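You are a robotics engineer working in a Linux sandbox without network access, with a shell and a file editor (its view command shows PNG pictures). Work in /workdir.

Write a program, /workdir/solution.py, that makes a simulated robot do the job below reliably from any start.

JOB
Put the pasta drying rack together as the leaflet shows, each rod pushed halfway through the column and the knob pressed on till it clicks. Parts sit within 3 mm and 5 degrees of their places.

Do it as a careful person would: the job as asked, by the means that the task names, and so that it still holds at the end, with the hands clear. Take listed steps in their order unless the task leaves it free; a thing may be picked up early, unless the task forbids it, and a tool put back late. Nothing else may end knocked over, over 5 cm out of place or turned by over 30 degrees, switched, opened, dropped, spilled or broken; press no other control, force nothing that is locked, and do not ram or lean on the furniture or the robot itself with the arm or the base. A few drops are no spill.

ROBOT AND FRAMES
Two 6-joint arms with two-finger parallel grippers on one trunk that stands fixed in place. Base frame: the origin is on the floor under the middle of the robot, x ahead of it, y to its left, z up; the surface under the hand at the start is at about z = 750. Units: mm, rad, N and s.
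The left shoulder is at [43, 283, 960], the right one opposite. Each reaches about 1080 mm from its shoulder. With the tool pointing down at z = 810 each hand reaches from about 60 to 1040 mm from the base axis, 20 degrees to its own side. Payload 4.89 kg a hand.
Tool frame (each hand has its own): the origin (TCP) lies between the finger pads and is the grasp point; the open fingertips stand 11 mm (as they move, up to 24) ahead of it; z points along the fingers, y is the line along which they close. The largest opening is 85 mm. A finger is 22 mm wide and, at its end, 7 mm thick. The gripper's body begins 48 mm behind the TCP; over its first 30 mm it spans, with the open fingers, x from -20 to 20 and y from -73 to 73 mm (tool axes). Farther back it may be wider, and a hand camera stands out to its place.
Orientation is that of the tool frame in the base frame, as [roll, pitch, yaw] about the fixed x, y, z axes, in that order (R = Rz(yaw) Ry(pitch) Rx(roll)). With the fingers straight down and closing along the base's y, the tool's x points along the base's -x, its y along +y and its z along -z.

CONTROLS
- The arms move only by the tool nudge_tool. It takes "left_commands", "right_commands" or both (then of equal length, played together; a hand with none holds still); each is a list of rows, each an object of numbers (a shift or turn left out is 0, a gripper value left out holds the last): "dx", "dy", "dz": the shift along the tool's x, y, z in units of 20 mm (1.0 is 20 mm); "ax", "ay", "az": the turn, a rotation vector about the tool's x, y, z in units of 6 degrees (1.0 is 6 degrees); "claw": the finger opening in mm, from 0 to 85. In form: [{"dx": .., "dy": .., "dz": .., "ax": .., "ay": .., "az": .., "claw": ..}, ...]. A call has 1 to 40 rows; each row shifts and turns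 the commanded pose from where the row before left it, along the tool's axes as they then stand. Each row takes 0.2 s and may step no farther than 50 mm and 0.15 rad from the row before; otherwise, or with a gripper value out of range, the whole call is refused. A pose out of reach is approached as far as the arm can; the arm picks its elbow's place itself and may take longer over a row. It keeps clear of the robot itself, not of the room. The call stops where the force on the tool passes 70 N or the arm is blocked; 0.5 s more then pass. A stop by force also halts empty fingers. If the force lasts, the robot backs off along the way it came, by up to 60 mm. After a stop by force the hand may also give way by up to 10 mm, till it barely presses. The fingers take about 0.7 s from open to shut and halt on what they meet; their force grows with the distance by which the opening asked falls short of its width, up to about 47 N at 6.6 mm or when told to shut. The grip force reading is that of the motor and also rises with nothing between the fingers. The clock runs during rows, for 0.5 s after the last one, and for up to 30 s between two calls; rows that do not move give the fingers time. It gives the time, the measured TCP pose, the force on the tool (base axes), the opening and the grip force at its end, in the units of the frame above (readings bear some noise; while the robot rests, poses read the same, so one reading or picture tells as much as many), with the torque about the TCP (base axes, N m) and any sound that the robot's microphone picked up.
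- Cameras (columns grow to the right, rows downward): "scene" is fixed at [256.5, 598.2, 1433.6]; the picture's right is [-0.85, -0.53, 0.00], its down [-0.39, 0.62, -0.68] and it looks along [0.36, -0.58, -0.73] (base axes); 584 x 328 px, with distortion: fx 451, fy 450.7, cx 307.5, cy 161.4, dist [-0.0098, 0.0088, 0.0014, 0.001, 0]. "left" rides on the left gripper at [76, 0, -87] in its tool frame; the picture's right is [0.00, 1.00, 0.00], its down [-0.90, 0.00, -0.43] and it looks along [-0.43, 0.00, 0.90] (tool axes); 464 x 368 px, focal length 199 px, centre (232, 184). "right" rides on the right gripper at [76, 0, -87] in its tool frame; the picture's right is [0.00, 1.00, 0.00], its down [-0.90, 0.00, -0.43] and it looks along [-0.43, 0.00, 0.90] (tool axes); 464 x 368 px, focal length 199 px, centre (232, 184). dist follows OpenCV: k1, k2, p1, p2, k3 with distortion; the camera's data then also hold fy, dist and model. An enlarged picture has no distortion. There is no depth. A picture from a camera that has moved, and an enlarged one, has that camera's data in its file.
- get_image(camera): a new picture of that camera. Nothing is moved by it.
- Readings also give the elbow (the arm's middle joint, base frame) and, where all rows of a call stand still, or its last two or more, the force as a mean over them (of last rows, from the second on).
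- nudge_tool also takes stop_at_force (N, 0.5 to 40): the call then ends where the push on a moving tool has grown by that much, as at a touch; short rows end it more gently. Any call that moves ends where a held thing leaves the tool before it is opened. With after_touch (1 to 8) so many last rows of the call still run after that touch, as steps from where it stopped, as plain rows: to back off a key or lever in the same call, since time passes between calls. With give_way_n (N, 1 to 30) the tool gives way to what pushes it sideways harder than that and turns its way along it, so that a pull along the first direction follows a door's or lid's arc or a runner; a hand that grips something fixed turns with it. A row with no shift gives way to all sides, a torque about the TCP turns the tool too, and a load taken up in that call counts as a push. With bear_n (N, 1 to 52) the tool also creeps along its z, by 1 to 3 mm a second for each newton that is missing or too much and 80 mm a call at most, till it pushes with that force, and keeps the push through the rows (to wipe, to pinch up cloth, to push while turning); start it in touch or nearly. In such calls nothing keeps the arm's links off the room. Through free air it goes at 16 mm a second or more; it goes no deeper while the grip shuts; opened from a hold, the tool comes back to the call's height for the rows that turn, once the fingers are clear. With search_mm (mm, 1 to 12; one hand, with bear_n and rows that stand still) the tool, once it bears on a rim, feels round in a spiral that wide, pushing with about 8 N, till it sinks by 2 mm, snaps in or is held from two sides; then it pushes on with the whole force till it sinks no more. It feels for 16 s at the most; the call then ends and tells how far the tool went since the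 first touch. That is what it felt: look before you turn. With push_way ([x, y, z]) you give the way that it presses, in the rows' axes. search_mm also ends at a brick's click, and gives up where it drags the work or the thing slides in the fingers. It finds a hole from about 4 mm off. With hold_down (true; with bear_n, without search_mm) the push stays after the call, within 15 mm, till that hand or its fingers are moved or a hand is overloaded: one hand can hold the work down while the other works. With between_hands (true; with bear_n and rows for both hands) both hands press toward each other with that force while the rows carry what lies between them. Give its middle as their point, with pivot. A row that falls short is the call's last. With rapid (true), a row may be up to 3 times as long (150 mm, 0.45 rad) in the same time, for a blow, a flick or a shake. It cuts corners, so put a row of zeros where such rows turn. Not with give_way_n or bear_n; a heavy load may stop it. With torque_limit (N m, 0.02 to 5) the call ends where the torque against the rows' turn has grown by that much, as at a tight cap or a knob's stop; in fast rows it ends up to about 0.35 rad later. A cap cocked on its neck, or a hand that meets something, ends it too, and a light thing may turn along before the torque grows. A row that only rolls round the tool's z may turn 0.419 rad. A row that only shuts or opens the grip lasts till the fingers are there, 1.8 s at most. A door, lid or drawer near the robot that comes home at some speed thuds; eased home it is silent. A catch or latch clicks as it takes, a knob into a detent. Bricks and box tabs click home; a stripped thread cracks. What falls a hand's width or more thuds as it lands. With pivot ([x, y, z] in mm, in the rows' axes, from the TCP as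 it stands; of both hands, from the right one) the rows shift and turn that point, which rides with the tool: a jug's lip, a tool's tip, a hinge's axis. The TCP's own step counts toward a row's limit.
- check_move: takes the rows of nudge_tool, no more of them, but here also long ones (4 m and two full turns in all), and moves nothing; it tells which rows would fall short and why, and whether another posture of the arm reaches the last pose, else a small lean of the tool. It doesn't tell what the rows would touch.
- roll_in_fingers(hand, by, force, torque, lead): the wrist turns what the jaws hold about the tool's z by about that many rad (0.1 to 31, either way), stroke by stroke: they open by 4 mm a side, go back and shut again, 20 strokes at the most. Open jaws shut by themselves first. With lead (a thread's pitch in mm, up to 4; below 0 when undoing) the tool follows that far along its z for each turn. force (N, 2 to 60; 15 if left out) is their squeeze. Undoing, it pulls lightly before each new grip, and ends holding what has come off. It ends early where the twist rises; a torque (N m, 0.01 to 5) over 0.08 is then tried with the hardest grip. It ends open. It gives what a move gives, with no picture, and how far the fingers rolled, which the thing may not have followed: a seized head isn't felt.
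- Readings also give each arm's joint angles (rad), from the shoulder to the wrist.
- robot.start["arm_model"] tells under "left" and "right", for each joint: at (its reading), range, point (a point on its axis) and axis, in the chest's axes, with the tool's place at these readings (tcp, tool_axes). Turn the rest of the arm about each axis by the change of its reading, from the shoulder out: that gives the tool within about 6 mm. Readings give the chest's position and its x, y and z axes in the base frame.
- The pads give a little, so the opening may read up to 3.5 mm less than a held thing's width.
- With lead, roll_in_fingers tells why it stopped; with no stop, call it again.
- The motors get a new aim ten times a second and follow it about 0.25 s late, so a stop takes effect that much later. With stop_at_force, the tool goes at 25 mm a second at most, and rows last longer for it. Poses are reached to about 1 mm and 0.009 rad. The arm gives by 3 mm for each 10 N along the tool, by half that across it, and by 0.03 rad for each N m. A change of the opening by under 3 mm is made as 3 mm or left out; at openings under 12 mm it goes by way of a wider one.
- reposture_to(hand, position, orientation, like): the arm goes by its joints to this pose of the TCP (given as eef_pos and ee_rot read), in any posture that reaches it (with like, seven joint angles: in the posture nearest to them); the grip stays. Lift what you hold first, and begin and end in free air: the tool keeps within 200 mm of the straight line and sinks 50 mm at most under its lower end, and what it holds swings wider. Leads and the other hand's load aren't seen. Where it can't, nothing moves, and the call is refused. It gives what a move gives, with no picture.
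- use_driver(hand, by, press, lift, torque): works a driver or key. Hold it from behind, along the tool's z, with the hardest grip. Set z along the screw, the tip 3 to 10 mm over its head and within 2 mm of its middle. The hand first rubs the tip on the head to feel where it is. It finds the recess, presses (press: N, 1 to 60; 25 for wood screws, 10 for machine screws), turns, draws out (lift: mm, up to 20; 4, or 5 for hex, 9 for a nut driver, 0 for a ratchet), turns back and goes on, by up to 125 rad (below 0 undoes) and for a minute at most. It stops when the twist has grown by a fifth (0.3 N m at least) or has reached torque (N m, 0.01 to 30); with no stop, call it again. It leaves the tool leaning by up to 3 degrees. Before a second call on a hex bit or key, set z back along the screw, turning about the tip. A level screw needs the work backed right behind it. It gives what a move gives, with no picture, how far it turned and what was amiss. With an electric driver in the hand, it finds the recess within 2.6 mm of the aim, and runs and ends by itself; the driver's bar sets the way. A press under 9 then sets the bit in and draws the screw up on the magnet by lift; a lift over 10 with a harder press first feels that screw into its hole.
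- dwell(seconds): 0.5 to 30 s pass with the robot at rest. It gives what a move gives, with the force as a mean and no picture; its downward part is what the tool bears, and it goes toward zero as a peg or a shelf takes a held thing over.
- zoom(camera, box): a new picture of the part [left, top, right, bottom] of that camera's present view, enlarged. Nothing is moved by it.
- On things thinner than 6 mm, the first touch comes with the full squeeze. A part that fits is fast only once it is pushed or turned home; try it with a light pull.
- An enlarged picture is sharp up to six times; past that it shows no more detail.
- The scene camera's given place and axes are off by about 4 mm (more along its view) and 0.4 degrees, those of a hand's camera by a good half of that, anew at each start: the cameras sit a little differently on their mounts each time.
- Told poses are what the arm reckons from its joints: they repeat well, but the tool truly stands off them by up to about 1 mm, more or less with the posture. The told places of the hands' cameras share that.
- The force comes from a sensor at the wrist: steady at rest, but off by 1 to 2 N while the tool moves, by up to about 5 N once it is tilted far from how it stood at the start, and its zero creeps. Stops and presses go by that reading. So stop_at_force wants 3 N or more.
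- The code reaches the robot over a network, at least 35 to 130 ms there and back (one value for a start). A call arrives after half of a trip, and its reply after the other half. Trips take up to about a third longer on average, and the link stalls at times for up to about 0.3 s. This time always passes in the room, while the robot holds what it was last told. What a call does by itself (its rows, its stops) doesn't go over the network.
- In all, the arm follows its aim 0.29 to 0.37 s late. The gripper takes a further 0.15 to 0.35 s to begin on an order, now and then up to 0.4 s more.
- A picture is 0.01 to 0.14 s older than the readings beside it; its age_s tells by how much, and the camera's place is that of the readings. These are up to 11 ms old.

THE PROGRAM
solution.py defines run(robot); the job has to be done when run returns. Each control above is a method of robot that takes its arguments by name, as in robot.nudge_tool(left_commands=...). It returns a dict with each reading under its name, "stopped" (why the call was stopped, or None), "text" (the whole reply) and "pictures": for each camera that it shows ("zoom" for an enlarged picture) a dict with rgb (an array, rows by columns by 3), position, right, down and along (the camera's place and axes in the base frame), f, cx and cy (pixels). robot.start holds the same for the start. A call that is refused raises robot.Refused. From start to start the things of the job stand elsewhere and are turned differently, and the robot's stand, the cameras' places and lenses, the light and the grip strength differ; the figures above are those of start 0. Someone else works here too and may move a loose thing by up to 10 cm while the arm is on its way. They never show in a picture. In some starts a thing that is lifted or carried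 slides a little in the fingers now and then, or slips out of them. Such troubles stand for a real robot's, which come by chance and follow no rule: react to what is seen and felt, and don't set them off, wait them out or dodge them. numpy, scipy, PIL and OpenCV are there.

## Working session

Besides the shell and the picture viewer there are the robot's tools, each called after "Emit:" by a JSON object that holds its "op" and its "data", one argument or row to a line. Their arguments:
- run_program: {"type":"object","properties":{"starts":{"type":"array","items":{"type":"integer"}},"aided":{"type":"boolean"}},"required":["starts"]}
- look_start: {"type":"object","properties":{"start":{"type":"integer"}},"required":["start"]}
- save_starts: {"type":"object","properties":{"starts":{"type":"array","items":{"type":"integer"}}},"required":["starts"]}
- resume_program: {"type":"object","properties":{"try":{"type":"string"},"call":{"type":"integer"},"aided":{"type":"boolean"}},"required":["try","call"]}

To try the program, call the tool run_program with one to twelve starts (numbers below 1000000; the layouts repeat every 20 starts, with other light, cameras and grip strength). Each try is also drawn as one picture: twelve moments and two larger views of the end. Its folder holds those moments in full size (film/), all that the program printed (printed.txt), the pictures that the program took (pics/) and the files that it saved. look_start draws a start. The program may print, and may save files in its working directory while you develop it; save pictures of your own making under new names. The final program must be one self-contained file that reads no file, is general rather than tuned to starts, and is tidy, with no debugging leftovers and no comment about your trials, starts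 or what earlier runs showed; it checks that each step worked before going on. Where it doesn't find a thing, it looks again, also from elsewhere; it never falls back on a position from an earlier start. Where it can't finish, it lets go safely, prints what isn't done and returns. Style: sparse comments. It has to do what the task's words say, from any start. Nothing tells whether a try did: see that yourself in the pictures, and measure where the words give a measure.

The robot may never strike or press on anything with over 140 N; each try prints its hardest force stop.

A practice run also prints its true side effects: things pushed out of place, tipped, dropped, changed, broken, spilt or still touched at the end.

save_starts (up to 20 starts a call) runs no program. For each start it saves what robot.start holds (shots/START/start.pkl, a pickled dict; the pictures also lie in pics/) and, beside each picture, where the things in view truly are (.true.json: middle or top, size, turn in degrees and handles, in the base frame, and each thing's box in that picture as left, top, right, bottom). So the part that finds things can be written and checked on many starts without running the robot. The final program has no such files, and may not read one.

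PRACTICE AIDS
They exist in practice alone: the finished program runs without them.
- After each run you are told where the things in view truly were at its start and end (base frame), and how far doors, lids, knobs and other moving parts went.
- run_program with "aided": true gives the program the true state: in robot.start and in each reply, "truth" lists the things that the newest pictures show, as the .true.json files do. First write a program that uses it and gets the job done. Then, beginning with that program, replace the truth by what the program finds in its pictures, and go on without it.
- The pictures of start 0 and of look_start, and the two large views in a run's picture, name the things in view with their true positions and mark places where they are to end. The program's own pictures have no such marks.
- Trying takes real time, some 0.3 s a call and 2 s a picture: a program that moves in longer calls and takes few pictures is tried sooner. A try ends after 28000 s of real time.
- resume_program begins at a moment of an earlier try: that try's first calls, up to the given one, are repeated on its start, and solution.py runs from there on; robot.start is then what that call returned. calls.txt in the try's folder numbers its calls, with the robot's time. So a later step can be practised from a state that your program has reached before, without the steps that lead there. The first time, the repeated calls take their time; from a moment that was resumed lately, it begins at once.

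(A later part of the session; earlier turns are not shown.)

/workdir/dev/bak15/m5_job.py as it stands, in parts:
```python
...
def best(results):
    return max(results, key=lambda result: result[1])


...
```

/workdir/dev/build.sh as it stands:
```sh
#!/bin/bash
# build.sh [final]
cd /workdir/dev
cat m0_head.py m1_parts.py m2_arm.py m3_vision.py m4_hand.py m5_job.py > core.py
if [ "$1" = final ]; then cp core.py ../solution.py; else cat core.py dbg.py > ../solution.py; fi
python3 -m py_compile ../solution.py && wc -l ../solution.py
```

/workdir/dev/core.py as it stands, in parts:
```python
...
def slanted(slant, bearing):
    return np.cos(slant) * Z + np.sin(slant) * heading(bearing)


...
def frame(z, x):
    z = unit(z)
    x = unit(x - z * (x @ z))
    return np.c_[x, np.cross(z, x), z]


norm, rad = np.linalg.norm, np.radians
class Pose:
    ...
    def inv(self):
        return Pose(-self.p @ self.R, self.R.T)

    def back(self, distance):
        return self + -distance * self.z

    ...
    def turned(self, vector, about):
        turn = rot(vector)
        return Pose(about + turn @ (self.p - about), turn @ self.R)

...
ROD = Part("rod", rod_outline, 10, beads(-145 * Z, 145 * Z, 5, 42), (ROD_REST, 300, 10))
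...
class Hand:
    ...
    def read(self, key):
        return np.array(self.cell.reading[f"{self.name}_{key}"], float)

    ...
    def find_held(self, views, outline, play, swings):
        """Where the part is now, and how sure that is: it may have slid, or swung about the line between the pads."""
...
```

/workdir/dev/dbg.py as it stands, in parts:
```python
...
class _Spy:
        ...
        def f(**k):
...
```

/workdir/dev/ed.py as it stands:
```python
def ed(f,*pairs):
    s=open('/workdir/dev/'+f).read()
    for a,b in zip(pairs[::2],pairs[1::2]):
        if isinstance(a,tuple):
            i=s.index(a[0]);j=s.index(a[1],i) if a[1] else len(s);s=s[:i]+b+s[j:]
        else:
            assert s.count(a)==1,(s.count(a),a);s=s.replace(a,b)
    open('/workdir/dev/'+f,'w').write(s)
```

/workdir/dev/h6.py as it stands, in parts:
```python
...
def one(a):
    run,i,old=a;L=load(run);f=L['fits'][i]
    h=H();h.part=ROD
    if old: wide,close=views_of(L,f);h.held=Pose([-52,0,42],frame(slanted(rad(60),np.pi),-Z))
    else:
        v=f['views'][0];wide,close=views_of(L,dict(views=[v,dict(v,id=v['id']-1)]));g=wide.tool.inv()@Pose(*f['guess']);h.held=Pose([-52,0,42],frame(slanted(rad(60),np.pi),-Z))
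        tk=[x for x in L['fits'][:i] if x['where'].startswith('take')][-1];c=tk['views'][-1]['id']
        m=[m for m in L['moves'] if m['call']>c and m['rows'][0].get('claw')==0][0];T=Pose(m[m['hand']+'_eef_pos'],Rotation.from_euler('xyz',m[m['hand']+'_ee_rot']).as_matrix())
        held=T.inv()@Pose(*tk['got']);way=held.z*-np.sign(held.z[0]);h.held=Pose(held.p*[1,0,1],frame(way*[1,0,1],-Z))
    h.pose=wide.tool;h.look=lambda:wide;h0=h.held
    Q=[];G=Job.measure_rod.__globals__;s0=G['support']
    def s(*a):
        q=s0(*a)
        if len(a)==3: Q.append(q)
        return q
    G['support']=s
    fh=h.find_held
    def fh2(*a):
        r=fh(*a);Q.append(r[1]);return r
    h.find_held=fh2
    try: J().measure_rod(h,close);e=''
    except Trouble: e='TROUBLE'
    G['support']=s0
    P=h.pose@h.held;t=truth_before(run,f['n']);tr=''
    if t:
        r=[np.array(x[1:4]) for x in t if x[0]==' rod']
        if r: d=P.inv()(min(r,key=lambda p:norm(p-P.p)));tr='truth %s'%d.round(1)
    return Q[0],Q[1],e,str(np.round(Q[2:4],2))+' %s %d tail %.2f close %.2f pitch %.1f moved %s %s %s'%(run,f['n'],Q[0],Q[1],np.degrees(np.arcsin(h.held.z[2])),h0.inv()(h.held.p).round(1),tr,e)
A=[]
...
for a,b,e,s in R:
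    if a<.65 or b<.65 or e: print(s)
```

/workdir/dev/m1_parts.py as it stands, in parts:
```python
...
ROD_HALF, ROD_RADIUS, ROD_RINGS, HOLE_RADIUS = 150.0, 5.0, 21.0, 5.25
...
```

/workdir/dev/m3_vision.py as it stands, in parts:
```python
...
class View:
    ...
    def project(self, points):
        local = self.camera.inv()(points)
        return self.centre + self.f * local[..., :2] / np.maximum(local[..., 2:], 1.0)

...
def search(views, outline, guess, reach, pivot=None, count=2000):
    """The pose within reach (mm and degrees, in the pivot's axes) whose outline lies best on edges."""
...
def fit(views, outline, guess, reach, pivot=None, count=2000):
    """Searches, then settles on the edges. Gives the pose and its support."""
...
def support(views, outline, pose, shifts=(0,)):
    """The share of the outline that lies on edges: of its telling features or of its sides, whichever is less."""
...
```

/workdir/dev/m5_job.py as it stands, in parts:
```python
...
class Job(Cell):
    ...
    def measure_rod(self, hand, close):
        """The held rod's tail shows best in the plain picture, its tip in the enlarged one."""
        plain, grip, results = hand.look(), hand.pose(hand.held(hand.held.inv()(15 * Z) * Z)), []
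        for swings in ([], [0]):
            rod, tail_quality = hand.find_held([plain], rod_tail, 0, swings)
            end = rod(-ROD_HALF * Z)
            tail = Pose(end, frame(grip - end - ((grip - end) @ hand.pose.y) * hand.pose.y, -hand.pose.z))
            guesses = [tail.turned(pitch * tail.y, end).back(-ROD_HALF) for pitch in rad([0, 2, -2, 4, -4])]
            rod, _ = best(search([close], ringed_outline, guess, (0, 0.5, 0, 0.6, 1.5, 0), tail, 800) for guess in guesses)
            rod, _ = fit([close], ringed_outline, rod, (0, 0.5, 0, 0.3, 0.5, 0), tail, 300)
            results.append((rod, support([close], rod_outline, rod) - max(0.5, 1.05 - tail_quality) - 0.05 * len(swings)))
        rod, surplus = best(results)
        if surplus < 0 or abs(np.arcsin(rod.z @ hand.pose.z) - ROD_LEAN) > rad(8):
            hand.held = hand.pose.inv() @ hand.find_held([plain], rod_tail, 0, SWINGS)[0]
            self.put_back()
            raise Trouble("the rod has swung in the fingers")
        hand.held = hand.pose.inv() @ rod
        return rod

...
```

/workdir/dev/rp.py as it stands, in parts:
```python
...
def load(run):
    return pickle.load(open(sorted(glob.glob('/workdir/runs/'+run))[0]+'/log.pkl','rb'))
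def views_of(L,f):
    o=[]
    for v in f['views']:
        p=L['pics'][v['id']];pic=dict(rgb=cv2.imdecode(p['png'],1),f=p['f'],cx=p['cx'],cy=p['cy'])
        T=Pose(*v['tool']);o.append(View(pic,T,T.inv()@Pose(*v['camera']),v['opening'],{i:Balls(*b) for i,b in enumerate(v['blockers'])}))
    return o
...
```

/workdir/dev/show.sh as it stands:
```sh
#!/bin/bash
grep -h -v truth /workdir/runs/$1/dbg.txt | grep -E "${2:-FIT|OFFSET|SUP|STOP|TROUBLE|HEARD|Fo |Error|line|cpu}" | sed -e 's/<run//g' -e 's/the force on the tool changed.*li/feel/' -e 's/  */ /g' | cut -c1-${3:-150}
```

```bash
cd /workdir/dev; cat rp.py; cat fits.py; ./show.sh 014_start4 '' 170 | sed -n '1,400p' | grep -n -i -E '11[0-9]' | head -30
```

```text
from mock import *
import glob,re,ast
def load(run):
    return pickle.load(open(sorted(glob.glob('/workdir/runs/'+run))[0]+'/log.pkl','rb'))
def views_of(L,f):
    o=[]
    for v in f['views']:
        p=L['pics'][v['id']];pic=dict(rgb=cv2.imdecode(p['png'],1),f=p['f'],cx=p['cx'],cy=p['cy'])
        T=Pose(*v['tool']);o.append(View(pic,T,T.inv()@Pose(*v['camera']),v['opening'],{i:Balls(*b) for i,b in enumerate(v['blockers'])}))
    return o
def truth_before(run,n):
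    t=None
    for l in open(sorted(glob.glob('/workdir/runs/'+run))[0]+'/dbg.txt'):
        if l.strip().startswith('truth'): t=ast.literal_eval(l.strip()[6:])
        if l.strip().startswith('FIT %d '%n): return t
import sys,glob
from PIL import Image
# fits.py run n n n ... [run n n ...] -> tiles
T=[]
for a in sys.argv[1:]:
    if '_' in a: d=sorted(glob.glob('/workdir/runs/'+a+'*'))[0];continue
    r=a.split('-')
    for n in range(int(r[0]),int(r[-1])+1):
        im=Image.open(d+'/fit%03d.jpg'%n);T+=[im.crop((x,0,x+464,368)) for x in range(0,im.width,464)]
c=min(4,len(T));W=Image.new('RGB',(464*c,368*((len(T)+c-1)//c)))
for k,t in enumerate(T): W.paste(t,(k%c*464,k//c*368))
W.save('/workdir/pics/m.png')
3: FIT 3 study_foot<locate<find_rack foot q=1.00 d [-1.1 3.5 0. 0. -0. -0.1] at [563. 117.2 774. ] z [0.0, 0.0, 1.0]
10: FIT 9 measure_held<insert_column<stand_column column q=0.69 d [-1. 0.1 0.8 0.2 -1. -0.3] at [561.5 114.3 829.1] z [0.013, 0.013, 1.0]
11: FIT 10 insert_column<stand_column<attempt foot q=0.96 d [-1.7 0. 0. 0. 0. -0.2] at [564.5 116.5 774. ] z [-0.0, 0.0, 1.0]
13: FIT 11 seated<inspect<stand_column column q=0.85 d [ 0.1 -1.2 -1. -0.3 0.1 0.4] at [564.1 118. 773. ] z [-0.003, -0.005, 1.0]
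22: FIT 17 steady<with_pinch<insert_rod column q=0.88 d [ 0.6 -0.4 -0.3 -0. 0. 0. ] at [563.4 117.5 773.7] z [-0.0, 0.0, 1.0]
25: FIT 20 insert_rod<thread_rod<attempt column q=0.93 d [ 0.1 0.9 -1.5 -0.4 -0. 0. ] at [564.4 115.3 774.1] z [0.0, -0.0, 1.0]
26: FIT 21 measure<inspect<centre_rod rod q=0.86 d [-1. -0.6 0.4 -0.5 0.1 -0. ] at [564. 114.7 913. ] z [-0.179, -0.984, 0.002]
27: FIT 22 rod_offset<_rod_offset<measure column q=0.74 d [-0.1 -0.9 -1.3 -0.2 0.1 -0. ] at [564.2 117.6 772.7] z [-0.003, -0.002, 1.0]
28: FIT 23 rod_offset<_rod_offset<measure rod q=0.68 d [ 0. -0. 0.4 -0.5 0.4 -0. ] at [563.4 114.8 912.7] z [-0.179, -0.984, 0.003]
30: FIT 24 shift_rod<centre_rod<thread_rod rod q=0.70 d [-0.5 -0.9 0.7 -0.2 -0.3 0. ] at [564.1 113.6 913.5] z [-0.174, -0.985, -0.006]
31: FIT 25 measure<inspect<centre_rod rod q=0.81 d [-0.9 -0.2 -0.5 -0.1 -0.2 -0. ] at [564. 117.3 913.1] z [-0.173, -0.985, -0.003]
32: FIT 26 rod_offset<_rod_offset<measure column q=0.76 d [-0. -1.3 -1.3 -0.2 0. -0.1] at [564.3 118. 772.7] z [-0.002, -0.003, 1.0]
33: FIT 27 rod_offset<_rod_offset<measure rod q=0.73 d [-0.1 0.5 0.5 -0.2 0.2 -0. ] at [563.5 117.5 912.6] z [-0.175, -0.985, 0.0]
40: FIT 32 insert_rod<thread_rod<attempt column q=0.95 d [ 0. 1.6 -0.9 -0.5 0. 0. ] at [565.5 116.6 774. ] z [0.0, 0.0, 1.0]
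41: FIT 33 measure<inspect<centre_rod rod q=0.71 d [-0.3 -1. 3.6 -0.3 -0.2 0. ] at [566.3 113. 933.7] z [0.34, -0.94, -0.003]
42: FIT 34 rod_offset<_rod_offset<measure column q=0.78 d [ 1.3 -1.3 0.2 -0.9 -0.2 -0. ] at [563.1 118.6 774.2] z [-0.004, -0.016, 1.0]
43: FIT 35 rod_offset<_rod_offset<measure rod q=0.73 d [-0.1 -1.1 0.2 -0.4 0.8 -0. ] at [565.1 112.1 934.1] z [0.339, -0.941, 0.001]
45: FIT 36 shift_rod<centre_rod<thread_rod rod q=0.96 d [-0. -2.2 0.9 -0. -0.2 0. ] at [567.8 112.1 934. ] z [0.344, -0.939, -0.004]
46: FIT 37 measure<inspect<centre_rod rod q=0.67 d [-0.3 -1.2 -1. -0.5 0.1 -0. ] at [564.6 118.2 933.7] z [0.336, -0.942, 0.001]
47: FIT 38 rod_offset<_rod_offset<measure column q=0.79 d [ 0.8 -1.2 0.2 -0.9 -0.1 0. ] at [563.5 118.3 774.2] z [-0.006, -0.015, 1.0]
48: FIT 39 rod_offset<_rod_offset<measure rod q=0.78 d [-0.2 -1.2 -0.4 -0.6 1.1 -0. ] at [563.3 117.4 934. ] z [0.335, -0.942, 0.006]
55: FIT 44 insert_rod<thread_rod<attempt column q=0.90 d [-0.1 2.3 -0.7 -0.5 0. 0. ] at [565.8 118.2 773.9] z [0.0, 0.0, 1.0]
56: FIT 45 measure<inspect<centre_rod rod q=0.67 d [ 0.9 0.4 2.7 0.1 -0.9 -0. ] at [566.1 114.5 954.8] z [0.77, -0.638, -0.016]
57: FIT 46 rod_offset<_rod_offset<measure column q=0.79 d [ 1. -1.9 0.2 -0.6 -0.4 -0.1] at [563.7 119. 774.2] z [0.002, -0.012, 1.0]
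58: FIT 47 rod_offset<_rod_offset<measure rod q=0.62 d [ 0.7 1.5 -1.1 -0.3 0.2 0. ] at [564.8 114.3 954.9] z [0.763, -0.646, -0.006]
60: FIT 48 shift_rod<centre_rod<thread_rod rod q=0.95 d [-0.3 -1.1 -0.7 -0.4 -0.1 0. ] at [565.1 117.2 953.7] z [0.764, -0.646, -0.003]
61: FIT 49 measure<inspect<centre_rod rod q=0.62 d [ 1.3 0.5 3.8 0.2 -1.1 -0. ] at [566.8 113.7 955.3] z [0.77, -0.637, -0.019]
62: FIT 50 rod_offset<_rod_offset<measure column q=0.80 d [ 0.7 -2.1 0. -0.6 -0.4 -0.1] at [564. 119.1 774. ] z [0.001, -0.012, 1.0]
63: FIT 51 rod_offset<_rod_offset<measure rod q=0.55 d [ 1. 1.4 -1.3 -0.2 -0.1 0. ] at [565.6 113.8 955. ] z [0.765, -0.644, -0.011]
65: FIT 52 shift_rod<centre_rod<thread_rod rod q=0.92 d [-0.2 -1.5 -1.9 -0.6 -0.1 0. ] at [565. 117.7 953.8] z [0.762, -0.648, -0.001]
```

```bash
cd /workdir/dev; grep -n -A12 -B8 'FIT 115 ' /workdir/runs/014_start4*/dbg.txt | cut -c1-220; python3 fits.py 014_start4 115
```

```text
520-379 t=731 R slide<take<fetch_rod n=4 [548.0, -462.4, 812.8] F [0.6, 0.4, -1.2] w 27.5   
521-380 t=734 R slide<take<fetch_rod n=11 [569.8, -462.8, 777.3] F [0.8, 0.3, -1.0] w 27.5   
522-381 t=736 R claw<take<fetch_rod n=3 [569.8, -462.8, 777.3] F [0.5, 0.2, -0.9] w 9.6   
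523-382 t=738 R slide<take<fetch_rod n=9 [569.7, -462.8, 831.7] F [0.9, 0.8, -2.0] w 9.6   
524-383 t=744 R travel<insert_rod<thread_rod n=24 [383.3, -98.1, 1035.9] F [0.4, -0.1, -0.7] w 9.6   
525-    truth [('foot', 565, 118, 762, 155, 0), ('lumn', 565, 119, 899, 156, 0), (' rod', 429, -42, 1014, 51, 13), (' rod', 564, 118, 933, 112, 15), (' rod', 565, 118, 953, 142, 45), (' rod', 565, 119, 973, -9, 15), (' r
526-  FIT 114 measure_held<insert_rod<thread_rod rod q=0.82 d [ 0.1 -0.4  0.8 -0.1 -0.1 -0.1] at [ 429.6  -42.1 1013.1] z [0.636, 0.772, -0.001]
527-    truth [('foot', 565, 118, 762, 155, 0), ('lumn', 565, 119, 899, 156, 0), (' rod', 430, -42, 1014, 51, 13), (' rod', 564, 119, 933, 112, 15), (' rod', 565, 118, 953, 142, 45), (' rod', 565, 119, 973, -9, 15), (' r
528:  FIT 115 measure_held<insert_rod<thread_rod rod q=0.88 d [ 0.   0.  -0.2 -0.   0.1 -0. ] at [ 429.5  -42.2 1013.1] z [0.635, 0.772, -0.003]
529-  FIT 116 insert_rod<thread_rod<attempt column q=0.66 d [-0.9  0.8 -0.9  0.8  0.   0. ] at [563.8 115.6 773.1] z [-0.0, -0.0, 1.0]
530-386 t=746 R slide<insert_rod<thread_rod n=5 [407.2, -75.1, 1034.9] F [0.3, -1.1, -0.2] w 9.6   
531-387 t=748 R slide<bring<insert_rod n=3 [408.5, -74.7, 1036.7] F [-0.1, -0.3, -0.7] w 9.6   
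532-388 t=751 R slide<insert_rod<thread_rod n=12 [440.4, -37.2, 1036.6] F [0.4, -0.6, -0.7] w 9.6   
533-389 t=754 R slide<insert_rod<thread_rod n=15 [480.8, 12.8, 1036.3] F [-0.3, -0.5, -0.9] w 9.6   
534-390 t=758 R slide<insert_rod<thread_rod n=14 [517.9, 59.4, 1035.5] F [-0.1, -0.7, -0.2] w 9.6   
535-391 t=759 R slide<_release<insert_rod n=3 [520.7, 62.4, 1035.8] F [0.5, -0.7, 0.1] w 9.6   
536-392 t=761 R claw<release<_release n=3 [520.6, 62.4, 1035.8] F [0.5, -0.6, -0.1] w 28.4   
537-393 t=763 R slide<release<_release n=8 [501.5, 39.5, 1088.2] F [0.5, -0.6, -0.6] w 28.4   
538-394 t=768 R travel<peer<inspect n=21 [389.9, 100.8, 1176.9] F [1.4, 0.9, -2.6] w 28.4   
539-395 t=770 R claw<peer<inspect n=3 [389.9, 100.8, 1176.9] F [1.2, 0.8, -2.7] w 85.3   
540-    truth [('foot', 565, 118, 762, 155, 0), ('lumn', 565, 119, 899, 156, 0), (' rod', 566, 120, 1013, 51, 15), (' rod', 564, 119, 933, 112, 15), (' rod', 565, 118, 953, 142, 45), (' rod', 565, 119, 973, -9, 15), (' r
```

View /workdir/pics/m.png

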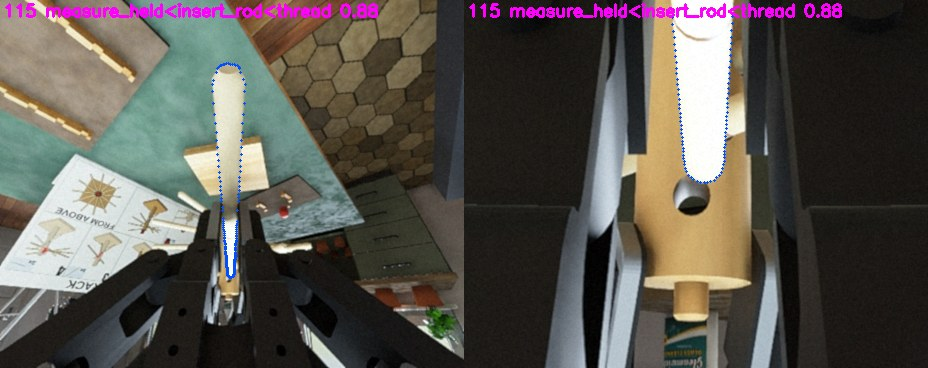

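```bash
cd /workdir/dev; cat > h10.py <<'EOF'
from rp import *
class H(Hand):
    def __init__(s): pass
    pose=None
L=load('014_start4');f=[x for x in L['fits'] if x['n']==115][0]
wide,close=views_of(L,f)
T=wide.tool;g=T.inv()@Pose(*f['got']);print('true held',g.p.round(1),np.degrees(np.arcsin(g.z[2])),g.z)
hand=H();hand.part=ROD;hand.pose=T
for held in (Pose([-52,0,42],frame(slanted(rad(60),np.pi),-Z)),Pose(g.p*[1,0,1],frame(g.z*[1,0,1],-Z))):
    hand.held=held
    grip=hand.pose(hand.held(hand.held.inv()(15 * Z) * Z))
    for swings in ([], [0]):
        rod, tq = hand.find_held([wide], rod_tail, 0, swings)
        end = rod(-ROD_HALF * Z)
        tail = Pose(end, frame(grip - end - ((grip - end) @ hand.pose.y) * hand.pose.y, -hand.pose.z))
        print('tail',tq,T.inv()(end).round(1),g(-150*Z).round(1),(T.inv()@tail).z.round(3))
        guesses = [tail.turned(pitch * tail.y, end).back(-ROD_HALF) for pitch in rad([0, 2, -2, 4, -4])]
        for gs in guesses:
            r,s=search([close], ringed_outline, gs, (0, 0.5, 0, 0.6, 1.5, 0), tail, 800)
            r2,_=fit([close], ringed_outline, r, (0, 0.5, 0, 0.3, 0.5, 0), tail, 300)
            print('   ',round(s,2),(T.inv()@r).z.round(3),round(support([close],rod_outline,r2),2),close.project(r2(150*Z)).round(),close.project((T@g)(150*Z)).round())
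EOF
python3 h10.py
```

```text
true held [-51.6  -0.1  55.9] 29.957750236590893 [-0.87 -0.    0.5 ]
tail 0.7961948051948052 [ 78.7   0.  -17.7] [ 78.4   0.1 -19.1] [-0.94 -0.    0.35]
    0.22 [-0.94 -0.02  0.35] 0.34 [218. 383.] [240. 164.]
    0.22 [-0.95 -0.01  0.31] 0.64 [225. 455.] [240. 164.]
    0.23 [-0.91  0.01  0.41] 0.61 [252. 292.] [240. 164.]
    0.22 [-0.95 -0.01  0.31] 0.64 [225. 455.] [240. 164.]
    0.24 [-0.91  0.01  0.41] 0.59 [252. 291.] [240. 164.]
tail 0.812142857142857 [ 78.4   0.  -18.3] [ 78.4   0.1 -19.1] [-0.93  0.    0.36]
    0.23 [-0.93 -0.02  0.36] 0.35 [218. 380.] [240. 164.]
    0.2 [-0.95 -0.01  0.31] 0.67 [225. 452.] [240. 164.]
    0.23 [-0.91  0.01  0.41] 0.47 [251. 288.] [240. 164.]
    0.22 [-0.95 -0.01  0.31] 0.67 [225. 452.] [240. 164.]
    0.22 [-0.91  0.01  0.41] 0.61 [252. 291.] [240. 164.]
tail 0.8605652173913043 [ 78.4   0.  -18.4] [ 78.4   0.1 -19.1] [-0.87 -0.    0.49]
    0.89 [-0.87 -0.    0.5 ] 0.98 [240. 164.] [240. 164.]
    0.8 [-0.87 -0.    0.5 ] 0.98 [240. 164.] [240. 164.]
    0.92 [-0.87 -0.    0.5 ] 0.98 [240. 164.] [240. 164.]
    0.21 [-0.91  0.01  0.41] 0.41 [251. 287.] [240. 164.]
    0.39 [-0.83  0.    0.55] 0.12 [245.  92.] [240. 164.]
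tail 0.8605652173913043 [ 78.4   0.  -18.4] [ 78.4   0.1 -19.1] [-0.87 -0.    0.49]
    0.89 [-0.87 -0.    0.5 ] 0.98 [240. 164.] [240. 164.]
    0.8 [-0.87 -0.    0.5 ] 0.98 [240. 164.] [240. 164.]
    0.92 [-0.87 -0.    0.5 ] 0.98 [240. 164.] [240. 164.]
    0.21 [-0.91  0.01  0.41] 0.41 [251. 287.] [240. 164.]
    0.39 [-0.83  0.    0.55] 0.12 [245.  92.] [240. 164.]
```

```bash
cd /workdir/dev; python3 - <<'EOF'
s=open('h6.py').read()
s=s.replace("    fh=h.find_held\n","""    S=[];se=G['search']
    def se2(*a,**k):
        r=se(*a,**k)
        if a[1] is G['ringed_outline'] and a[-1]==800: S.append(r[1])
        return r
    G['search']=se2
    fh=h.find_held
""").replace("    G['support']=s0\n","    G['support']=s0;G['search']=se\n").replace("return Q[0],Q[1],e,str(","return max(S),Q[1],e,'S %.2f %.2f '%(max(S[:5]),max(S[5:]))+str(").replace("if a<.65 or b<.65 or e","if a<.7 or b<.62 or e")
open('h6.py','w').write(s)
EOF
python3 h6.py '0[12][234567]_' 2>&1 | tail -40
```

```text
150
S 0.24 0.23 [0.81 0.47] 014_start4 115 tail 0.80 close 0.59 pitch 24.3 moved [ 1.3 -1.3  6.2] truth [-12.6   1.7  -0.5] 
S 0.72 0.72 [0.77 0.59] 015_start45 17 tail 0.77 close 0.59 pitch 29.3 moved [-1.5 -0.1  1.3]  
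S 0.23 0.56 [0.55 0.48] 015_start45 61 tail 0.21 close 0.52 pitch 39.0 moved [-0.7  0.  12.4]  TROUBLE
S 0.26 0.46 [0.47 1.  ] 015_start45 65 tail 0.29 close 0.56 pitch 57.2 moved [-50.7  -0.3   6.4]  TROUBLE
S 0.65 0.47 [0.82 0.29] 015_start47 49 tail 0.72 close 0.91 pitch 30.3 moved [-0.8  0.1 -0.4]  
S 0.63 0.63 [0.81 0.65] 015_start50 62 tail 0.81 close 0.65 pitch 30.4 moved [-0.8  0.  -0.8]  
S 0.63 0.54 [0.81 0.65] 015_start50 73 tail 0.80 close 0.82 pitch 30.0 moved [-0.6  0.1  0.5]  
S 0.75 0.75 [0.86 0.59] 015_start59 60 tail 0.86 close 0.59 pitch 30.1 moved [-0.4  0.   0.9]  
S 0.64 0.64 [0.85 0.76] 017_start0 58 tail 0.85 close 0.76 pitch 29.2 moved [ 0.2  0.4 -1.4] truth [-0.  -0.2  0.5] 
S 0.34 0.17 [0.43 0.53] 017_start7 70 tail 0.30 close 0.47 pitch 47.5 moved [-23.4   0.1  -1.9] truth [-0.9 -0.1 -2. ] TROUBLE
S 0.68 0.68 [0.86 0.59] 022_start61 76 tail 0.86 close 0.59 pitch 30.1 moved [ 0.3  0.1 -0.4]  
S 0.59 0.59 [0.78 0.74] 022_start63 82 tail 0.77 close 0.74 pitch 30.1 moved [-0.1  0.3  0.1]  
S 0.69 0.69 [0.9  0.82] 022_start66 37 tail 0.90 close 0.82 pitch 30.3 moved [ 0.4 -0.1 -0.2]  
S 0.63 0.63 [0.88 0.97] 022_start66 46 tail 0.88 close 0.97 pitch 29.2 moved [ 0.5 -0.   0.3]  
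S 0.68 0.68 [0.89 0.71] 022_start67 70 tail 0.89 close 0.71 pitch 30.0 moved [-0.9 -0.1  0.3]  
S 0.60 0.60 [0.79 0.88] 022_start68 58 tail 0.79 close 0.88 pitch 30.3 moved [-0.1 -0.  -0.2]  
S 0.68 0.68 [0.9  0.97] 022_start68 73 tail 0.90 close 0.97 pitch 30.1 moved [-0.5 -0.1  0.5]  
S 0.61 0.61 [0.9  0.76] 022_start69 70 tail 0.90 close 0.76 pitch 30.1 moved [-0.5 -0.1 -0. ]  
S 0.64 0.64 [0.65 0.84] 022_start70 84 tail 0.65 close 0.84 pitch 29.8 moved [-1.2 -0.   0.1]  
```

```bash
cd /workdir/dev; python3 - <<'EOF'
from ed import ed
ed('m5_job.py',
"""            rod, _ = best(search([close], ringed_outline, guess, (0, 0.5, 0, 0.6, 1.5, 0), tail, 800) for guess in guesses)
            rod, _ = fit([close], ringed_outline, rod, (0, 0.5, 0, 0.3, 0.5, 0), tail, 300)
            results.append((rod, support([close], rod_outline, rod) - max(0.5, 1.05 - tail_quality) - 0.05 * len(swings)))
""",
"""            rod, score = best(search([close], ringed_outline, guess, (0, 0.5, 0, 0.6, 1.5, 0), tail, 800)
                              for guess in guesses)
            rod, _ = fit([close], ringed_outline, rod, (0, 0.5, 0, 0.3, 0.5, 0), tail, 300)
            tip_quality = (score + support([close], rod_outline, rod)) / 2
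            results.append((rod, tip_quality - max(0.5, 1.0 - tail_quality) - 0.05 * len(swings)))
""")
EOF
./build.sh; sed -i 's/if a<.7 or b<.62 or e/if a<.6 or b<.6 or e/' h6.py; python3 h6.py '0[12][234567]_' 2>&1 | tail -40
```

```text
1939 ../solution.py
150
S 0.24 0.23 [0.81 0.47] 014_start4 115 tail 0.80 close 0.59 pitch 30.4 moved [-14.   -0.    6.9] truth [2.8 0.5 0.2] TROUBLE
S 0.72 0.72 [0.77 0.59] 015_start45 17 tail 0.77 close 0.59 pitch 29.3 moved [-1.5 -0.1  1.3]  
S 0.23 0.56 [0.55 0.48] 015_start45 61 tail 0.21 close 0.52 pitch 39.0 moved [-0.7  0.  12.4]  TROUBLE
S 0.26 0.46 [0.47 1.  ] 015_start45 65 tail 0.29 close 0.56 pitch 57.2 moved [-50.7  -0.3   6.4]  TROUBLE
S 0.75 0.75 [0.86 0.59] 015_start59 60 tail 0.86 close 0.59 pitch 30.1 moved [-0.4  0.   0.9]  
S 0.34 0.17 [0.43 0.53] 017_start7 70 tail 0.30 close 0.47 pitch 47.5 moved [-23.4   0.1  -1.9] truth [-0.9 -0.1 -2. ] TROUBLE
S 0.68 0.68 [0.86 0.59] 022_start61 76 tail 0.86 close 0.59 pitch 30.1 moved [ 0.3  0.1 -0.4]  
S 0.59 0.59 [0.78 0.74] 022_start63 82 tail 0.77 close 0.74 pitch 30.1 moved [-0.1  0.3  0.1]  
```

Emit:
{"op": "run_program", "data": {
  "starts": [72,73,74,75,76,77,78,79,80,81,82,83]
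}}

```text
start 72: the program ran to its end; ended at 549 s after 235 calls; force stops 0; side effects: none; picture: runs/023_start72/film.png
truly, at the start (base frame, mm): pasta rack foot middle [668.0, -69.0, 762.0], turned -21.0 degrees; rack column middle [606.0, 165.0, 783.0], turned -109.0 degrees; drying rod middle [582.0, -238.0, 775.0], turned -3.0 degrees; drying rod middle [580.0, -277.0, 775.0], turned -3.0 degrees; drying rod middle [578.0, -317.0, 775.0], turned -3.0 degrees; drying rod middle [576.0, -357.0, 775.0], turned -3.0 degrees; drying rod middle [574.0, -397.0, 775.0], turned -3.0 degrees; drying rod middle [572.0, -437.0, 775.0], turned -3.0 degrees; rack knob middle [485.0, 270.0, 774.0], turned -27.0 degrees; column board middle [611.0, 180.0, 762.0], turned -109.0 degrees; rod board middle [577.0, -338.0, 763.0], turned -93.0 degrees; pasta rack leaflet middle [911.0, -48.0, 883.0], turned -89.0 degrees
truly, at the end (base frame, mm): pasta rack foot middle [668.0, -69.0, 762.0], turned -21.0 degrees; rack column middle [668.0, -69.0, 898.0], turned 158.0 degrees; drying rod middle [668.0, -70.0, 913.0], turned 83.0 degrees; drying rod middle [668.0, -69.0, 933.0], turned 113.0 degrees; drying rod middle [668.0, -70.0, 953.0], turned -37.0 degrees; drying rod middle [669.0, -69.0, 973.0], turned -6.0 degrees; drying rod middle [668.0, -69.0, 993.0], turned 24.0 degrees; drying rod middle [668.0, -69.0, 1013.0], turned 54.0 degrees; rack knob middle [668.0, -69.0, 1051.0], turned -72.0 degrees; rod board middle [577.0, -337.0, 763.0], turned -93.0 degrees

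start 73: the program ran to its end; ended at 568 s after 240 calls; force stops 0; side effects: none; picture: runs/023_start73/film.png
truly, at the start (base frame, mm): pasta rack foot middle [566.0, 72.0, 762.0], turned 143.0 degrees; rack column middle [596.0, 275.0, 783.0], turned -91.0 degrees; drying rod middle [609.0, -118.0, 775.0], turned -9.0 degrees; drying rod middle [603.0, -157.0, 775.0], turned -9.0 degrees; drying rod middle [597.0, -197.0, 775.0], turned -9.0 degrees; drying rod middle [591.0, -236.0, 775.0], turned -9.0 degrees; drying rod middle [584.0, -276.0, 775.0], turned -9.0 degrees; drying rod middle [578.0, -315.0, 775.0], turned -9.0 degrees; rack knob middle [574.0, 340.0, 774.0], turned 27.0 degrees; rod board middle [594.0, -217.0, 763.0], turned -99.0 degrees; column board middle [597.0, 292.0, 762.0], turned -91.0 degrees; pasta rack leaflet middle [897.0, 28.0, 883.0], turned -87.0 degrees
truly, at the end (base frame, mm): pasta rack foot middle [566.0, 72.0, 762.0], turned 143.0 degrees; rack column middle [566.0, 72.0, 898.0], turned 141.0 degrees; drying rod middle [566.0, 71.0, 913.0], turned 67.0 degrees; drying rod middle [566.0, 72.0, 933.0], turned 96.0 degrees; drying rod middle [567.0, 71.0, 953.0], turned 126.0 degrees; drying rod middle [566.0, 71.0, 973.0], turned -24.0 degrees; drying rod middle [566.0, 72.0, 993.0], turned 6.0 degrees; drying rod middle [566.0, 72.0, 1013.0], turned 36.0 degrees; rack knob middle [566.0, 72.0, 1051.0], turned 57.0 degrees; column board middle [597.0, 292.0, 762.0], turned -91.0 degrees; rod board middle [594.0, -216.0, 763.0], turned -99.0 degrees

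start 74: the program ran to its end; ended at 564 s after 244 calls; force stops 0; side effects: none; picture: runs/023_start74/film.png
truly, at the start (base frame, mm): pasta rack foot middle [670.0, -44.0, 762.0], turned 57.0 degrees; rack column middle [669.0, 225.0, 783.0], turned -81.0 degrees; drying rod middle [729.0, -266.0, 775.0], turned -19.0 degrees; drying rod middle [716.0, -304.0, 775.0], turned -19.0 degrees; drying rod middle [704.0, -341.0, 775.0], turned -19.0 degrees; drying rod middle [691.0, -379.0, 775.0], turned -19.0 degrees; drying rod middle [678.0, -417.0, 775.0], turned -19.0 degrees; drying rod middle [665.0, -455.0, 775.0], turned -19.0 degrees; rack knob middle [557.0, 298.0, 774.0], turned 129.0 degrees; column board middle [667.0, 242.0, 762.0], turned -81.0 degrees; rod board middle [697.0, -361.0, 763.0], turned -109.0 degrees
truly, at the end (base frame, mm): pasta rack foot middle [670.0, -44.0, 762.0], turned 57.0 degrees; rack column middle [670.0, -44.0, 898.0], turned -124.0 degrees; drying rod middle [670.0, -43.0, 913.0], turned -18.0 degrees; drying rod middle [669.0, -44.0, 933.0], turned 13.0 degrees; drying rod middle [669.0, -44.0, 953.0], turned 42.0 degrees; drying rod middle [669.0, -44.0, 973.0], turned 72.0 degrees; drying rod middle [670.0, -44.0, 993.0], turned 101.0 degrees; drying rod middle [670.0, -44.0, 1013.0], turned 131.0 degrees; rack knob middle [670.0, -44.0, 1051.0], turned 119.0 degrees; rod board middle [698.0, -360.0, 763.0], turned -109.0 degrees; column board middle [667.0, 242.0, 762.0], turned -81.0 degrees

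start 75: the program ran to its end; ended at 556 s after 233 calls; force stops 0; side effects: none; picture: runs/023_start75/film.png
truly, at the start (base frame, mm): pasta rack foot middle [706.0, 33.0, 762.0], turned -23.0 degrees; rack column middle [703.0, 260.0, 783.0], turned -85.0 degrees; drying rod middle [711.0, -169.0, 775.0], turned 17.0 degrees; drying rod middle [723.0, -207.0, 775.0], turned 17.0 degrees; drying rod middle [735.0, -245.0, 775.0], turned 17.0 degrees; drying rod middle [747.0, -284.0, 775.0], turned 17.0 degrees; drying rod middle [759.0, -322.0, 775.0], turned 17.0 degrees; drying rod middle [771.0, -360.0, 775.0], turned 17.0 degrees; rack knob middle [578.0, 320.0, 774.0], turned 91.0 degrees; rod board middle [741.0, -265.0, 763.0], turned -73.0 degrees; column board middle [702.0, 277.0, 762.0], turned -85.0 degrees
truly, at the end (base frame, mm): pasta rack foot middle [706.0, 34.0, 762.0], turned -23.0 degrees; rack column middle [706.0, 33.0, 898.0], turned 157.0 degrees; drying rod middle [706.0, 33.0, 913.0], turned 82.0 degrees; drying rod middle [705.0, 34.0, 933.0], turned 112.0 degrees; drying rod middle [704.0, 34.0, 953.0], turned -38.0 degrees; drying rod middle [705.0, 34.0, 973.0], turned -7.0 degrees; drying rod middle [705.0, 33.0, 993.0], turned 22.0 degrees; drying rod middle [706.0, 33.0, 1013.0], turned 53.0 degrees; rack knob middle [706.0, 33.0, 1051.0], turned 0.0 degrees; column board middle [702.0, 277.0, 762.0], turned -85.0 degrees

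start 76: the program ran to its end; ended at 642 s after 273 calls; force stops 0; side effects: none; picture: runs/023_start76/film.png
truly, at the start (base frame, mm): pasta rack foot middle [557.0, 10.0, 762.0], turned 159.0 degrees; rack column middle [605.0, 250.0, 783.0], turned -93.0 degrees; drying rod middle [586.0, -275.0, 775.0], turned -9.0 degrees; drying rod middle [580.0, -315.0, 775.0], turned -9.0 degrees; drying rod middle [573.0, -354.0, 775.0], turned -9.0 degrees; drying rod middle [567.0, -394.0, 775.0], turned -9.0 degrees; drying rod middle [560.0, -433.0, 775.0], turned -9.0 degrees; drying rod middle [554.0, -473.0, 775.0], turned -9.0 degrees; rack knob middle [453.0, 142.0, 766.0], turned -83.0 degrees; column board middle [606.0, 267.0, 762.0], turned -93.0 degrees; rod board middle [570.0, -375.0, 763.0], turned -99.0 degrees; pasta rack leaflet middle [898.0, -57.0, 883.0], turned -100.0 degrees
truly, at the end (base frame, mm): pasta rack foot middle [557.0, 10.0, 762.0], turned 159.0 degrees; rack column middle [557.0, 10.0, 898.0], turned 160.0 degrees; drying rod middle [556.0, 9.0, 913.0], turned 84.0 degrees; drying rod middle [557.0, 9.0, 933.0], turned 114.0 degrees; drying rod middle [558.0, 10.0, 953.0], turned 145.0 degrees; drying rod middle [557.0, 11.0, 973.0], turned -6.0 degrees; drying rod middle [555.0, 10.0, 993.0], turned 24.0 degrees; drying rod middle [556.0, 10.0, 1013.0], turned 54.0 degrees; rack knob middle [557.0, 10.0, 1051.0], turned 62.0 degrees; rod board middle [570.0, -373.0, 763.0], turned -99.0 degrees; column board middle [606.0, 267.0, 762.0], turned -93.0 degrees

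start 77: the program ran to its end; ended at 728 s after 304 calls; force stops 0; side effects: none; picture: runs/023_start77/film.png
truly, at the start (base frame, mm): pasta rack foot middle [566.0, -33.0, 762.0], turned -103.0 degrees; rack column middle [548.0, 258.0, 783.0], turned -81.0 degrees; drying rod middle [571.0, -232.0, 775.0], turned -6.0 degrees; drying rod middle [567.0, -271.0, 775.0], turned -6.0 degrees; drying rod middle [563.0, -311.0, 775.0], turned -6.0 degrees; drying rod middle [559.0, -351.0, 775.0], turned -6.0 degrees; drying rod middle [555.0, -391.0, 775.0], turned -6.0 degrees; drying rod middle [551.0, -431.0, 775.0], turned -6.0 degrees; rack knob middle [600.0, 324.0, 774.0], turned -45.0 degrees; column board middle [546.0, 275.0, 762.0], turned -81.0 degrees; rod board middle [561.0, -332.0, 763.0], turned -96.0 degrees; pasta rack leaflet middle [877.0, 46.0, 883.0], turned -90.0 degrees
truly, at the end (base frame, mm): pasta rack foot middle [566.0, -33.0, 762.0], turned -103.0 degrees; rack column middle [566.0, -33.0, 898.0], turned -105.0 degrees; drying rod middle [566.0, -33.0, 913.0], turned 0.0 degrees; drying rod middle [566.0, -33.0, 933.0], turned 30.0 degrees; drying rod middle [566.0, -33.0, 953.0], turned 60.0 degrees; drying rod middle [566.0, -33.0, 973.0], turned 90.0 degrees; drying rod middle [566.0, -33.0, 993.0], turned 120.0 degrees; drying rod middle [567.0, -33.0, 1013.0], turned 150.0 degrees; rack knob middle [566.0, -33.0, 1051.0], turned 1.0 degrees; rod board middle [561.0, -331.0, 763.0], turned -96.0 degrees; column board middle [545.0, 275.0, 762.0], turned -81.0 degrees

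start 78: the program ran to its end; ended at 673 s after 275 calls; force stops 0; side effects: none; picture: runs/023_start78/film.png
truly, at the start (base frame, mm): pasta rack foot middle [770.0, 118.0, 762.0], turned -72.0 degrees; rack column middle [706.0, 334.0, 783.0], turned -84.0 degrees; drying rod middle [719.0, -52.0, 775.0], turned -1.0 degrees; drying rod middle [718.0, -92.0, 775.0], turned -1.0 degrees; drying rod middle [717.0, -132.0, 775.0], turned -1.0 degrees; drying rod middle [717.0, -172.0, 775.0], turned -1.0 degrees; drying rod middle [716.0, -212.0, 775.0], turned -1.0 degrees; drying rod middle [715.0, -252.0, 775.0], turned -1.0 degrees; rack knob middle [715.0, 426.0, 774.0], turned -92.0 degrees; column board middle [705.0, 351.0, 762.0], turned -84.0 degrees; rod board middle [717.0, -152.0, 763.0], turned -91.0 degrees; pasta rack leaflet middle [1001.0, 162.0, 883.0], turned -90.0 degrees
truly, at the end (base frame, mm): pasta rack foot middle [771.0, 126.0, 762.0], turned -74.0 degrees; rack column middle [771.0, 126.0, 898.0], turned -72.0 degrees; drying rod middle [772.0, 126.0, 913.0], turned 33.0 degrees; drying rod middle [772.0, 126.0, 933.0], turned 63.0 degrees; drying rod middle [771.0, 125.0, 953.0], turned 92.0 degrees; drying rod middle [772.0, 125.0, 973.0], turned 123.0 degrees; drying rod middle [772.0, 126.0, 993.0], turned -27.0 degrees; drying rod middle [771.0, 126.0, 1013.0], turned 3.0 degrees; rack knob middle [771.0, 126.0, 1051.0], turned -136.0 degrees; column board middle [705.0, 351.0, 762.0], turned -84.0 degrees

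start 79: the program ran to its end; ended at 778 s after 332 calls; force stops 0; side effects: none; picture: runs/023_start79/film.png
truly, at the start (base frame, mm): pasta rack foot middle [562.0, -71.0, 762.0], turned 28.0 degrees; rack column middle [537.0, 159.0, 783.0], turned -89.0 degrees; drying rod middle [524.0, -297.0, 775.0], turned 5.0 degrees; drying rod middle [527.0, -337.0, 775.0], turned 5.0 degrees; drying rod middle [530.0, -377.0, 775.0], turned 5.0 degrees; drying rod middle [533.0, -417.0, 775.0], turned 5.0 degrees; drying rod middle [537.0, -457.0, 775.0], turned 5.0 degrees; drying rod middle [540.0, -496.0, 775.0], turned 5.0 degrees; rack knob middle [463.0, 303.0, 766.0], turned 153.0 degrees; rod board middle [532.0, -397.0, 763.0], turned -85.0 degrees; column board middle [537.0, 176.0, 762.0], turned -89.0 degrees; pasta rack leaflet middle [855.0, -150.0, 883.0], turned -87.0 degrees
truly, at the end (base frame, mm): pasta rack foot middle [563.0, -70.0, 762.0], turned 28.0 degrees; rack column middle [563.0, -70.0, 898.0], turned -152.0 degrees; drying rod middle [562.0, -69.0, 913.0], turned 133.0 degrees; drying rod middle [562.0, -70.0, 933.0], turned -16.0 degrees; drying rod middle [563.0, -70.0, 953.0], turned -167.0 degrees; drying rod middle [563.0, -69.0, 973.0], turned -137.0 degrees; drying rod middle [562.0, -71.0, 993.0], turned -107.0 degrees; drying rod middle [563.0, -70.0, 1013.0], turned -78.0 degrees; rack knob middle [563.0, -70.0, 1051.0], turned 116.0 degrees; rod board middle [532.0, -396.0, 763.0], turned -85.0 degrees; column board middle [537.0, 176.0, 762.0], turned -89.0 degrees

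start 80: the program ran to its end; ended at 849 s after 464 calls; force stops 0; side effects: none; picture: runs/023_start80/film.png
truly, at the start (base frame, mm): pasta rack foot middle [634.0, 82.0, 762.0], turned -14.0 degrees; rack column middle [599.0, 315.0, 783.0], turned -86.0 degrees; drying rod middle [576.0, -80.0, 775.0], turned 1.0 degrees; drying rod middle [576.0, -120.0, 775.0], turned 1.0 degrees; drying rod middle [576.0, -160.0, 775.0], turned 1.0 degrees; drying rod middle [577.0, -200.0, 775.0], turned 1.0 degrees; drying rod middle [577.0, -240.0, 775.0], turned 1.0 degrees; drying rod middle [578.0, -280.0, 775.0], turned 1.0 degrees; rack knob middle [490.0, 251.0, 774.0], turned 173.0 degrees; column board middle [599.0, 332.0, 762.0], turned -86.0 degrees; rod board middle [577.0, -181.0, 763.0], turned -89.0 degrees; pasta rack leaflet middle [901.0, -40.0, 883.0], turned -87.0 degrees
truly, at the end (base frame, mm): pasta rack foot middle [635.0, 83.0, 762.0], turned -14.0 degrees; rack column middle [634.0, 83.0, 898.0], turned 167.0 degrees; drying rod middle [635.0, 84.0, 913.0], turned 92.0 degrees; drying rod middle [634.0, 84.0, 933.0], turned 124.0 degrees; drying rod middle [634.0, 83.0, 953.0], turned -28.0 degrees; drying rod middle [635.0, 84.0, 973.0], turned 3.0 degrees; drying rod middle [635.0, 84.0, 993.0], turned 32.0 degrees; drying rod middle [634.0, 82.0, 1013.0], turned 62.0 degrees; rack knob middle [634.0, 83.0, 1051.0], turned 136.0 degrees; column board middle [599.0, 332.0, 762.0], turned -86.0 degrees

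start 81: the program ran to its end; ended at 595 s after 261 calls; force stops 0; side effects: none; picture: runs/023_start81/film.png
truly, at the start (base frame, mm): pasta rack foot middle [560.0, 93.0, 762.0], turned 91.0 degrees; rack column middle [629.0, 314.0, 783.0], turned -100.0 degrees; drying rod middle [563.0, -114.0, 775.0], turned 13.0 degrees; drying rod middle [572.0, -153.0, 775.0], turned 13.0 degrees; drying rod middle [581.0, -192.0, 775.0], turned 13.0 degrees; drying rod middle [590.0, -231.0, 775.0], turned 13.0 degrees; drying rod middle [599.0, -270.0, 775.0], turned 13.0 degrees; drying rod middle [608.0, -309.0, 775.0], turned 13.0 degrees; rack knob middle [505.0, 409.0, 774.0], turned -29.0 degrees; column board middle [632.0, 331.0, 762.0], turned -100.0 degrees; rod board middle [586.0, -212.0, 763.0], turned -77.0 degrees
truly, at the end (base frame, mm): pasta rack foot middle [560.0, 93.0, 762.0], turned 91.0 degrees; rack column middle [560.0, 93.0, 898.0], turned -90.0 degrees; drying rod middle [560.0, 93.0, 913.0], turned 15.0 degrees; drying rod middle [559.0, 93.0, 933.0], turned 45.0 degrees; drying rod middle [559.0, 92.0, 953.0], turned 75.0 degrees; drying rod middle [560.0, 93.0, 973.0], turned 105.0 degrees; drying rod middle [560.0, 93.0, 993.0], turned 135.0 degrees; drying rod middle [560.0, 94.0, 1013.0], turned -14.0 degrees; rack knob middle [560.0, 93.0, 1051.0], turned -6.0 degrees; column board middle [632.0, 331.0, 762.0], turned -100.0 degrees; rod board middle [586.0, -212.0, 763.0], turned -77.0 degrees

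start 82: the program ran to its end; ended at 616 s after 264 calls; force stops 0; side effects: none; picture: runs/023_start82/film.png
truly, at the start (base frame, mm): pasta rack foot middle [698.0, -68.0, 762.0], turned 58.0 degrees; rack column middle [635.0, 165.0, 783.0], turned -102.0 degrees; drying rod middle [623.0, -313.0, 775.0], turned 2.0 degrees; drying rod middle [624.0, -353.0, 775.0], turned 2.0 degrees; drying rod middle [625.0, -393.0, 775.0], turned 2.0 degrees; drying rod middle [626.0, -433.0, 775.0], turned 2.0 degrees; drying rod middle [628.0, -473.0, 775.0], turned 2.0 degrees; drying rod middle [629.0, -513.0, 775.0], turned 2.0 degrees; rack knob middle [504.0, 252.0, 774.0], turned 62.0 degrees; rod board middle [626.0, -414.0, 763.0], turned -88.0 degrees; column board middle [639.0, 181.0, 762.0], turned -102.0 degrees
truly, at the end (base frame, mm): pasta rack foot middle [698.0, -68.0, 762.0], turned 58.0 degrees; rack column middle [698.0, -67.0, 898.0], turned -122.0 degrees; drying rod middle [698.0, -68.0, 913.0], turned -17.0 degrees; drying rod middle [698.0, -67.0, 933.0], turned 13.0 degrees; drying rod middle [697.0, -67.0, 953.0], turned 43.0 degrees; drying rod middle [697.0, -68.0, 973.0], turned 73.0 degrees; drying rod middle [698.0, -68.0, 993.0], turned 103.0 degrees; drying rod middle [698.0, -67.0, 1013.0], turned 132.0 degrees; rack knob middle [698.0, -67.0, 1051.0], turned 52.0 degrees; rod board middle [626.0, -413.0, 763.0], turned -88.0 degrees

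start 83: the program ran to its end; ended at 1004 s after 429 calls; force stops 0; side effects: drier knob on the floor; picture: runs/023_start83/film.png
truly, at the start (base frame, mm): pasta rack foot middle [469.0, 187.0, 762.0], turned 79.0 degrees; rack column middle [526.0, 380.0, 783.0], turned -96.0 degrees; drying rod middle [576.0, -94.0, 775.0], turned -13.0 degrees; drying rod middle [568.0, -133.0, 775.0], turned -13.0 degrees; drying rod middle [559.0, -172.0, 775.0], turned -13.0 degrees; drying rod middle [550.0, -211.0, 775.0], turned -13.0 degrees; drying rod middle [542.0, -250.0, 775.0], turned -13.0 degrees; drying rod middle [533.0, -289.0, 775.0], turned -13.0 degrees; rack knob middle [419.0, 450.0, 774.0], turned 35.0 degrees; rod board middle [555.0, -192.0, 763.0], turned -103.0 degrees; column board middle [529.0, 397.0, 762.0], turned -96.0 degrees; pasta rack leaflet middle [871.0, 101.0, 883.0], turned -91.0 degrees
truly, at the end (base frame, mm): pasta rack foot middle [470.0, 200.0, 762.0], turned 77.0 degrees; rack column middle [470.0, 200.0, 898.0], turned -104.0 degrees; drying rod middle [472.0, 200.0, 913.0], turned 2.0 degrees; drying rod middle [469.0, 200.0, 933.0], turned 32.0 degrees; drying rod middle [469.0, 199.0, 953.0], turned 61.0 degrees; drying rod middle [470.0, 200.0, 973.0], turned 91.0 degrees; drying rod middle [471.0, 199.0, 993.0], turned 122.0 degrees; drying rod middle [471.0, 200.0, 1013.0], turned 152.0 degrees; rack knob middle [665.0, 964.0, 16.0], turned -41.0 degrees; column board middle [529.0, 397.0, 762.0], turned -96.0 degrees; rod board middle [555.0, -191.0, 763.0], turned -103.0 degrees
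Not done: the knob, the last check of the rods (the knob is nowhere to be seen).
```

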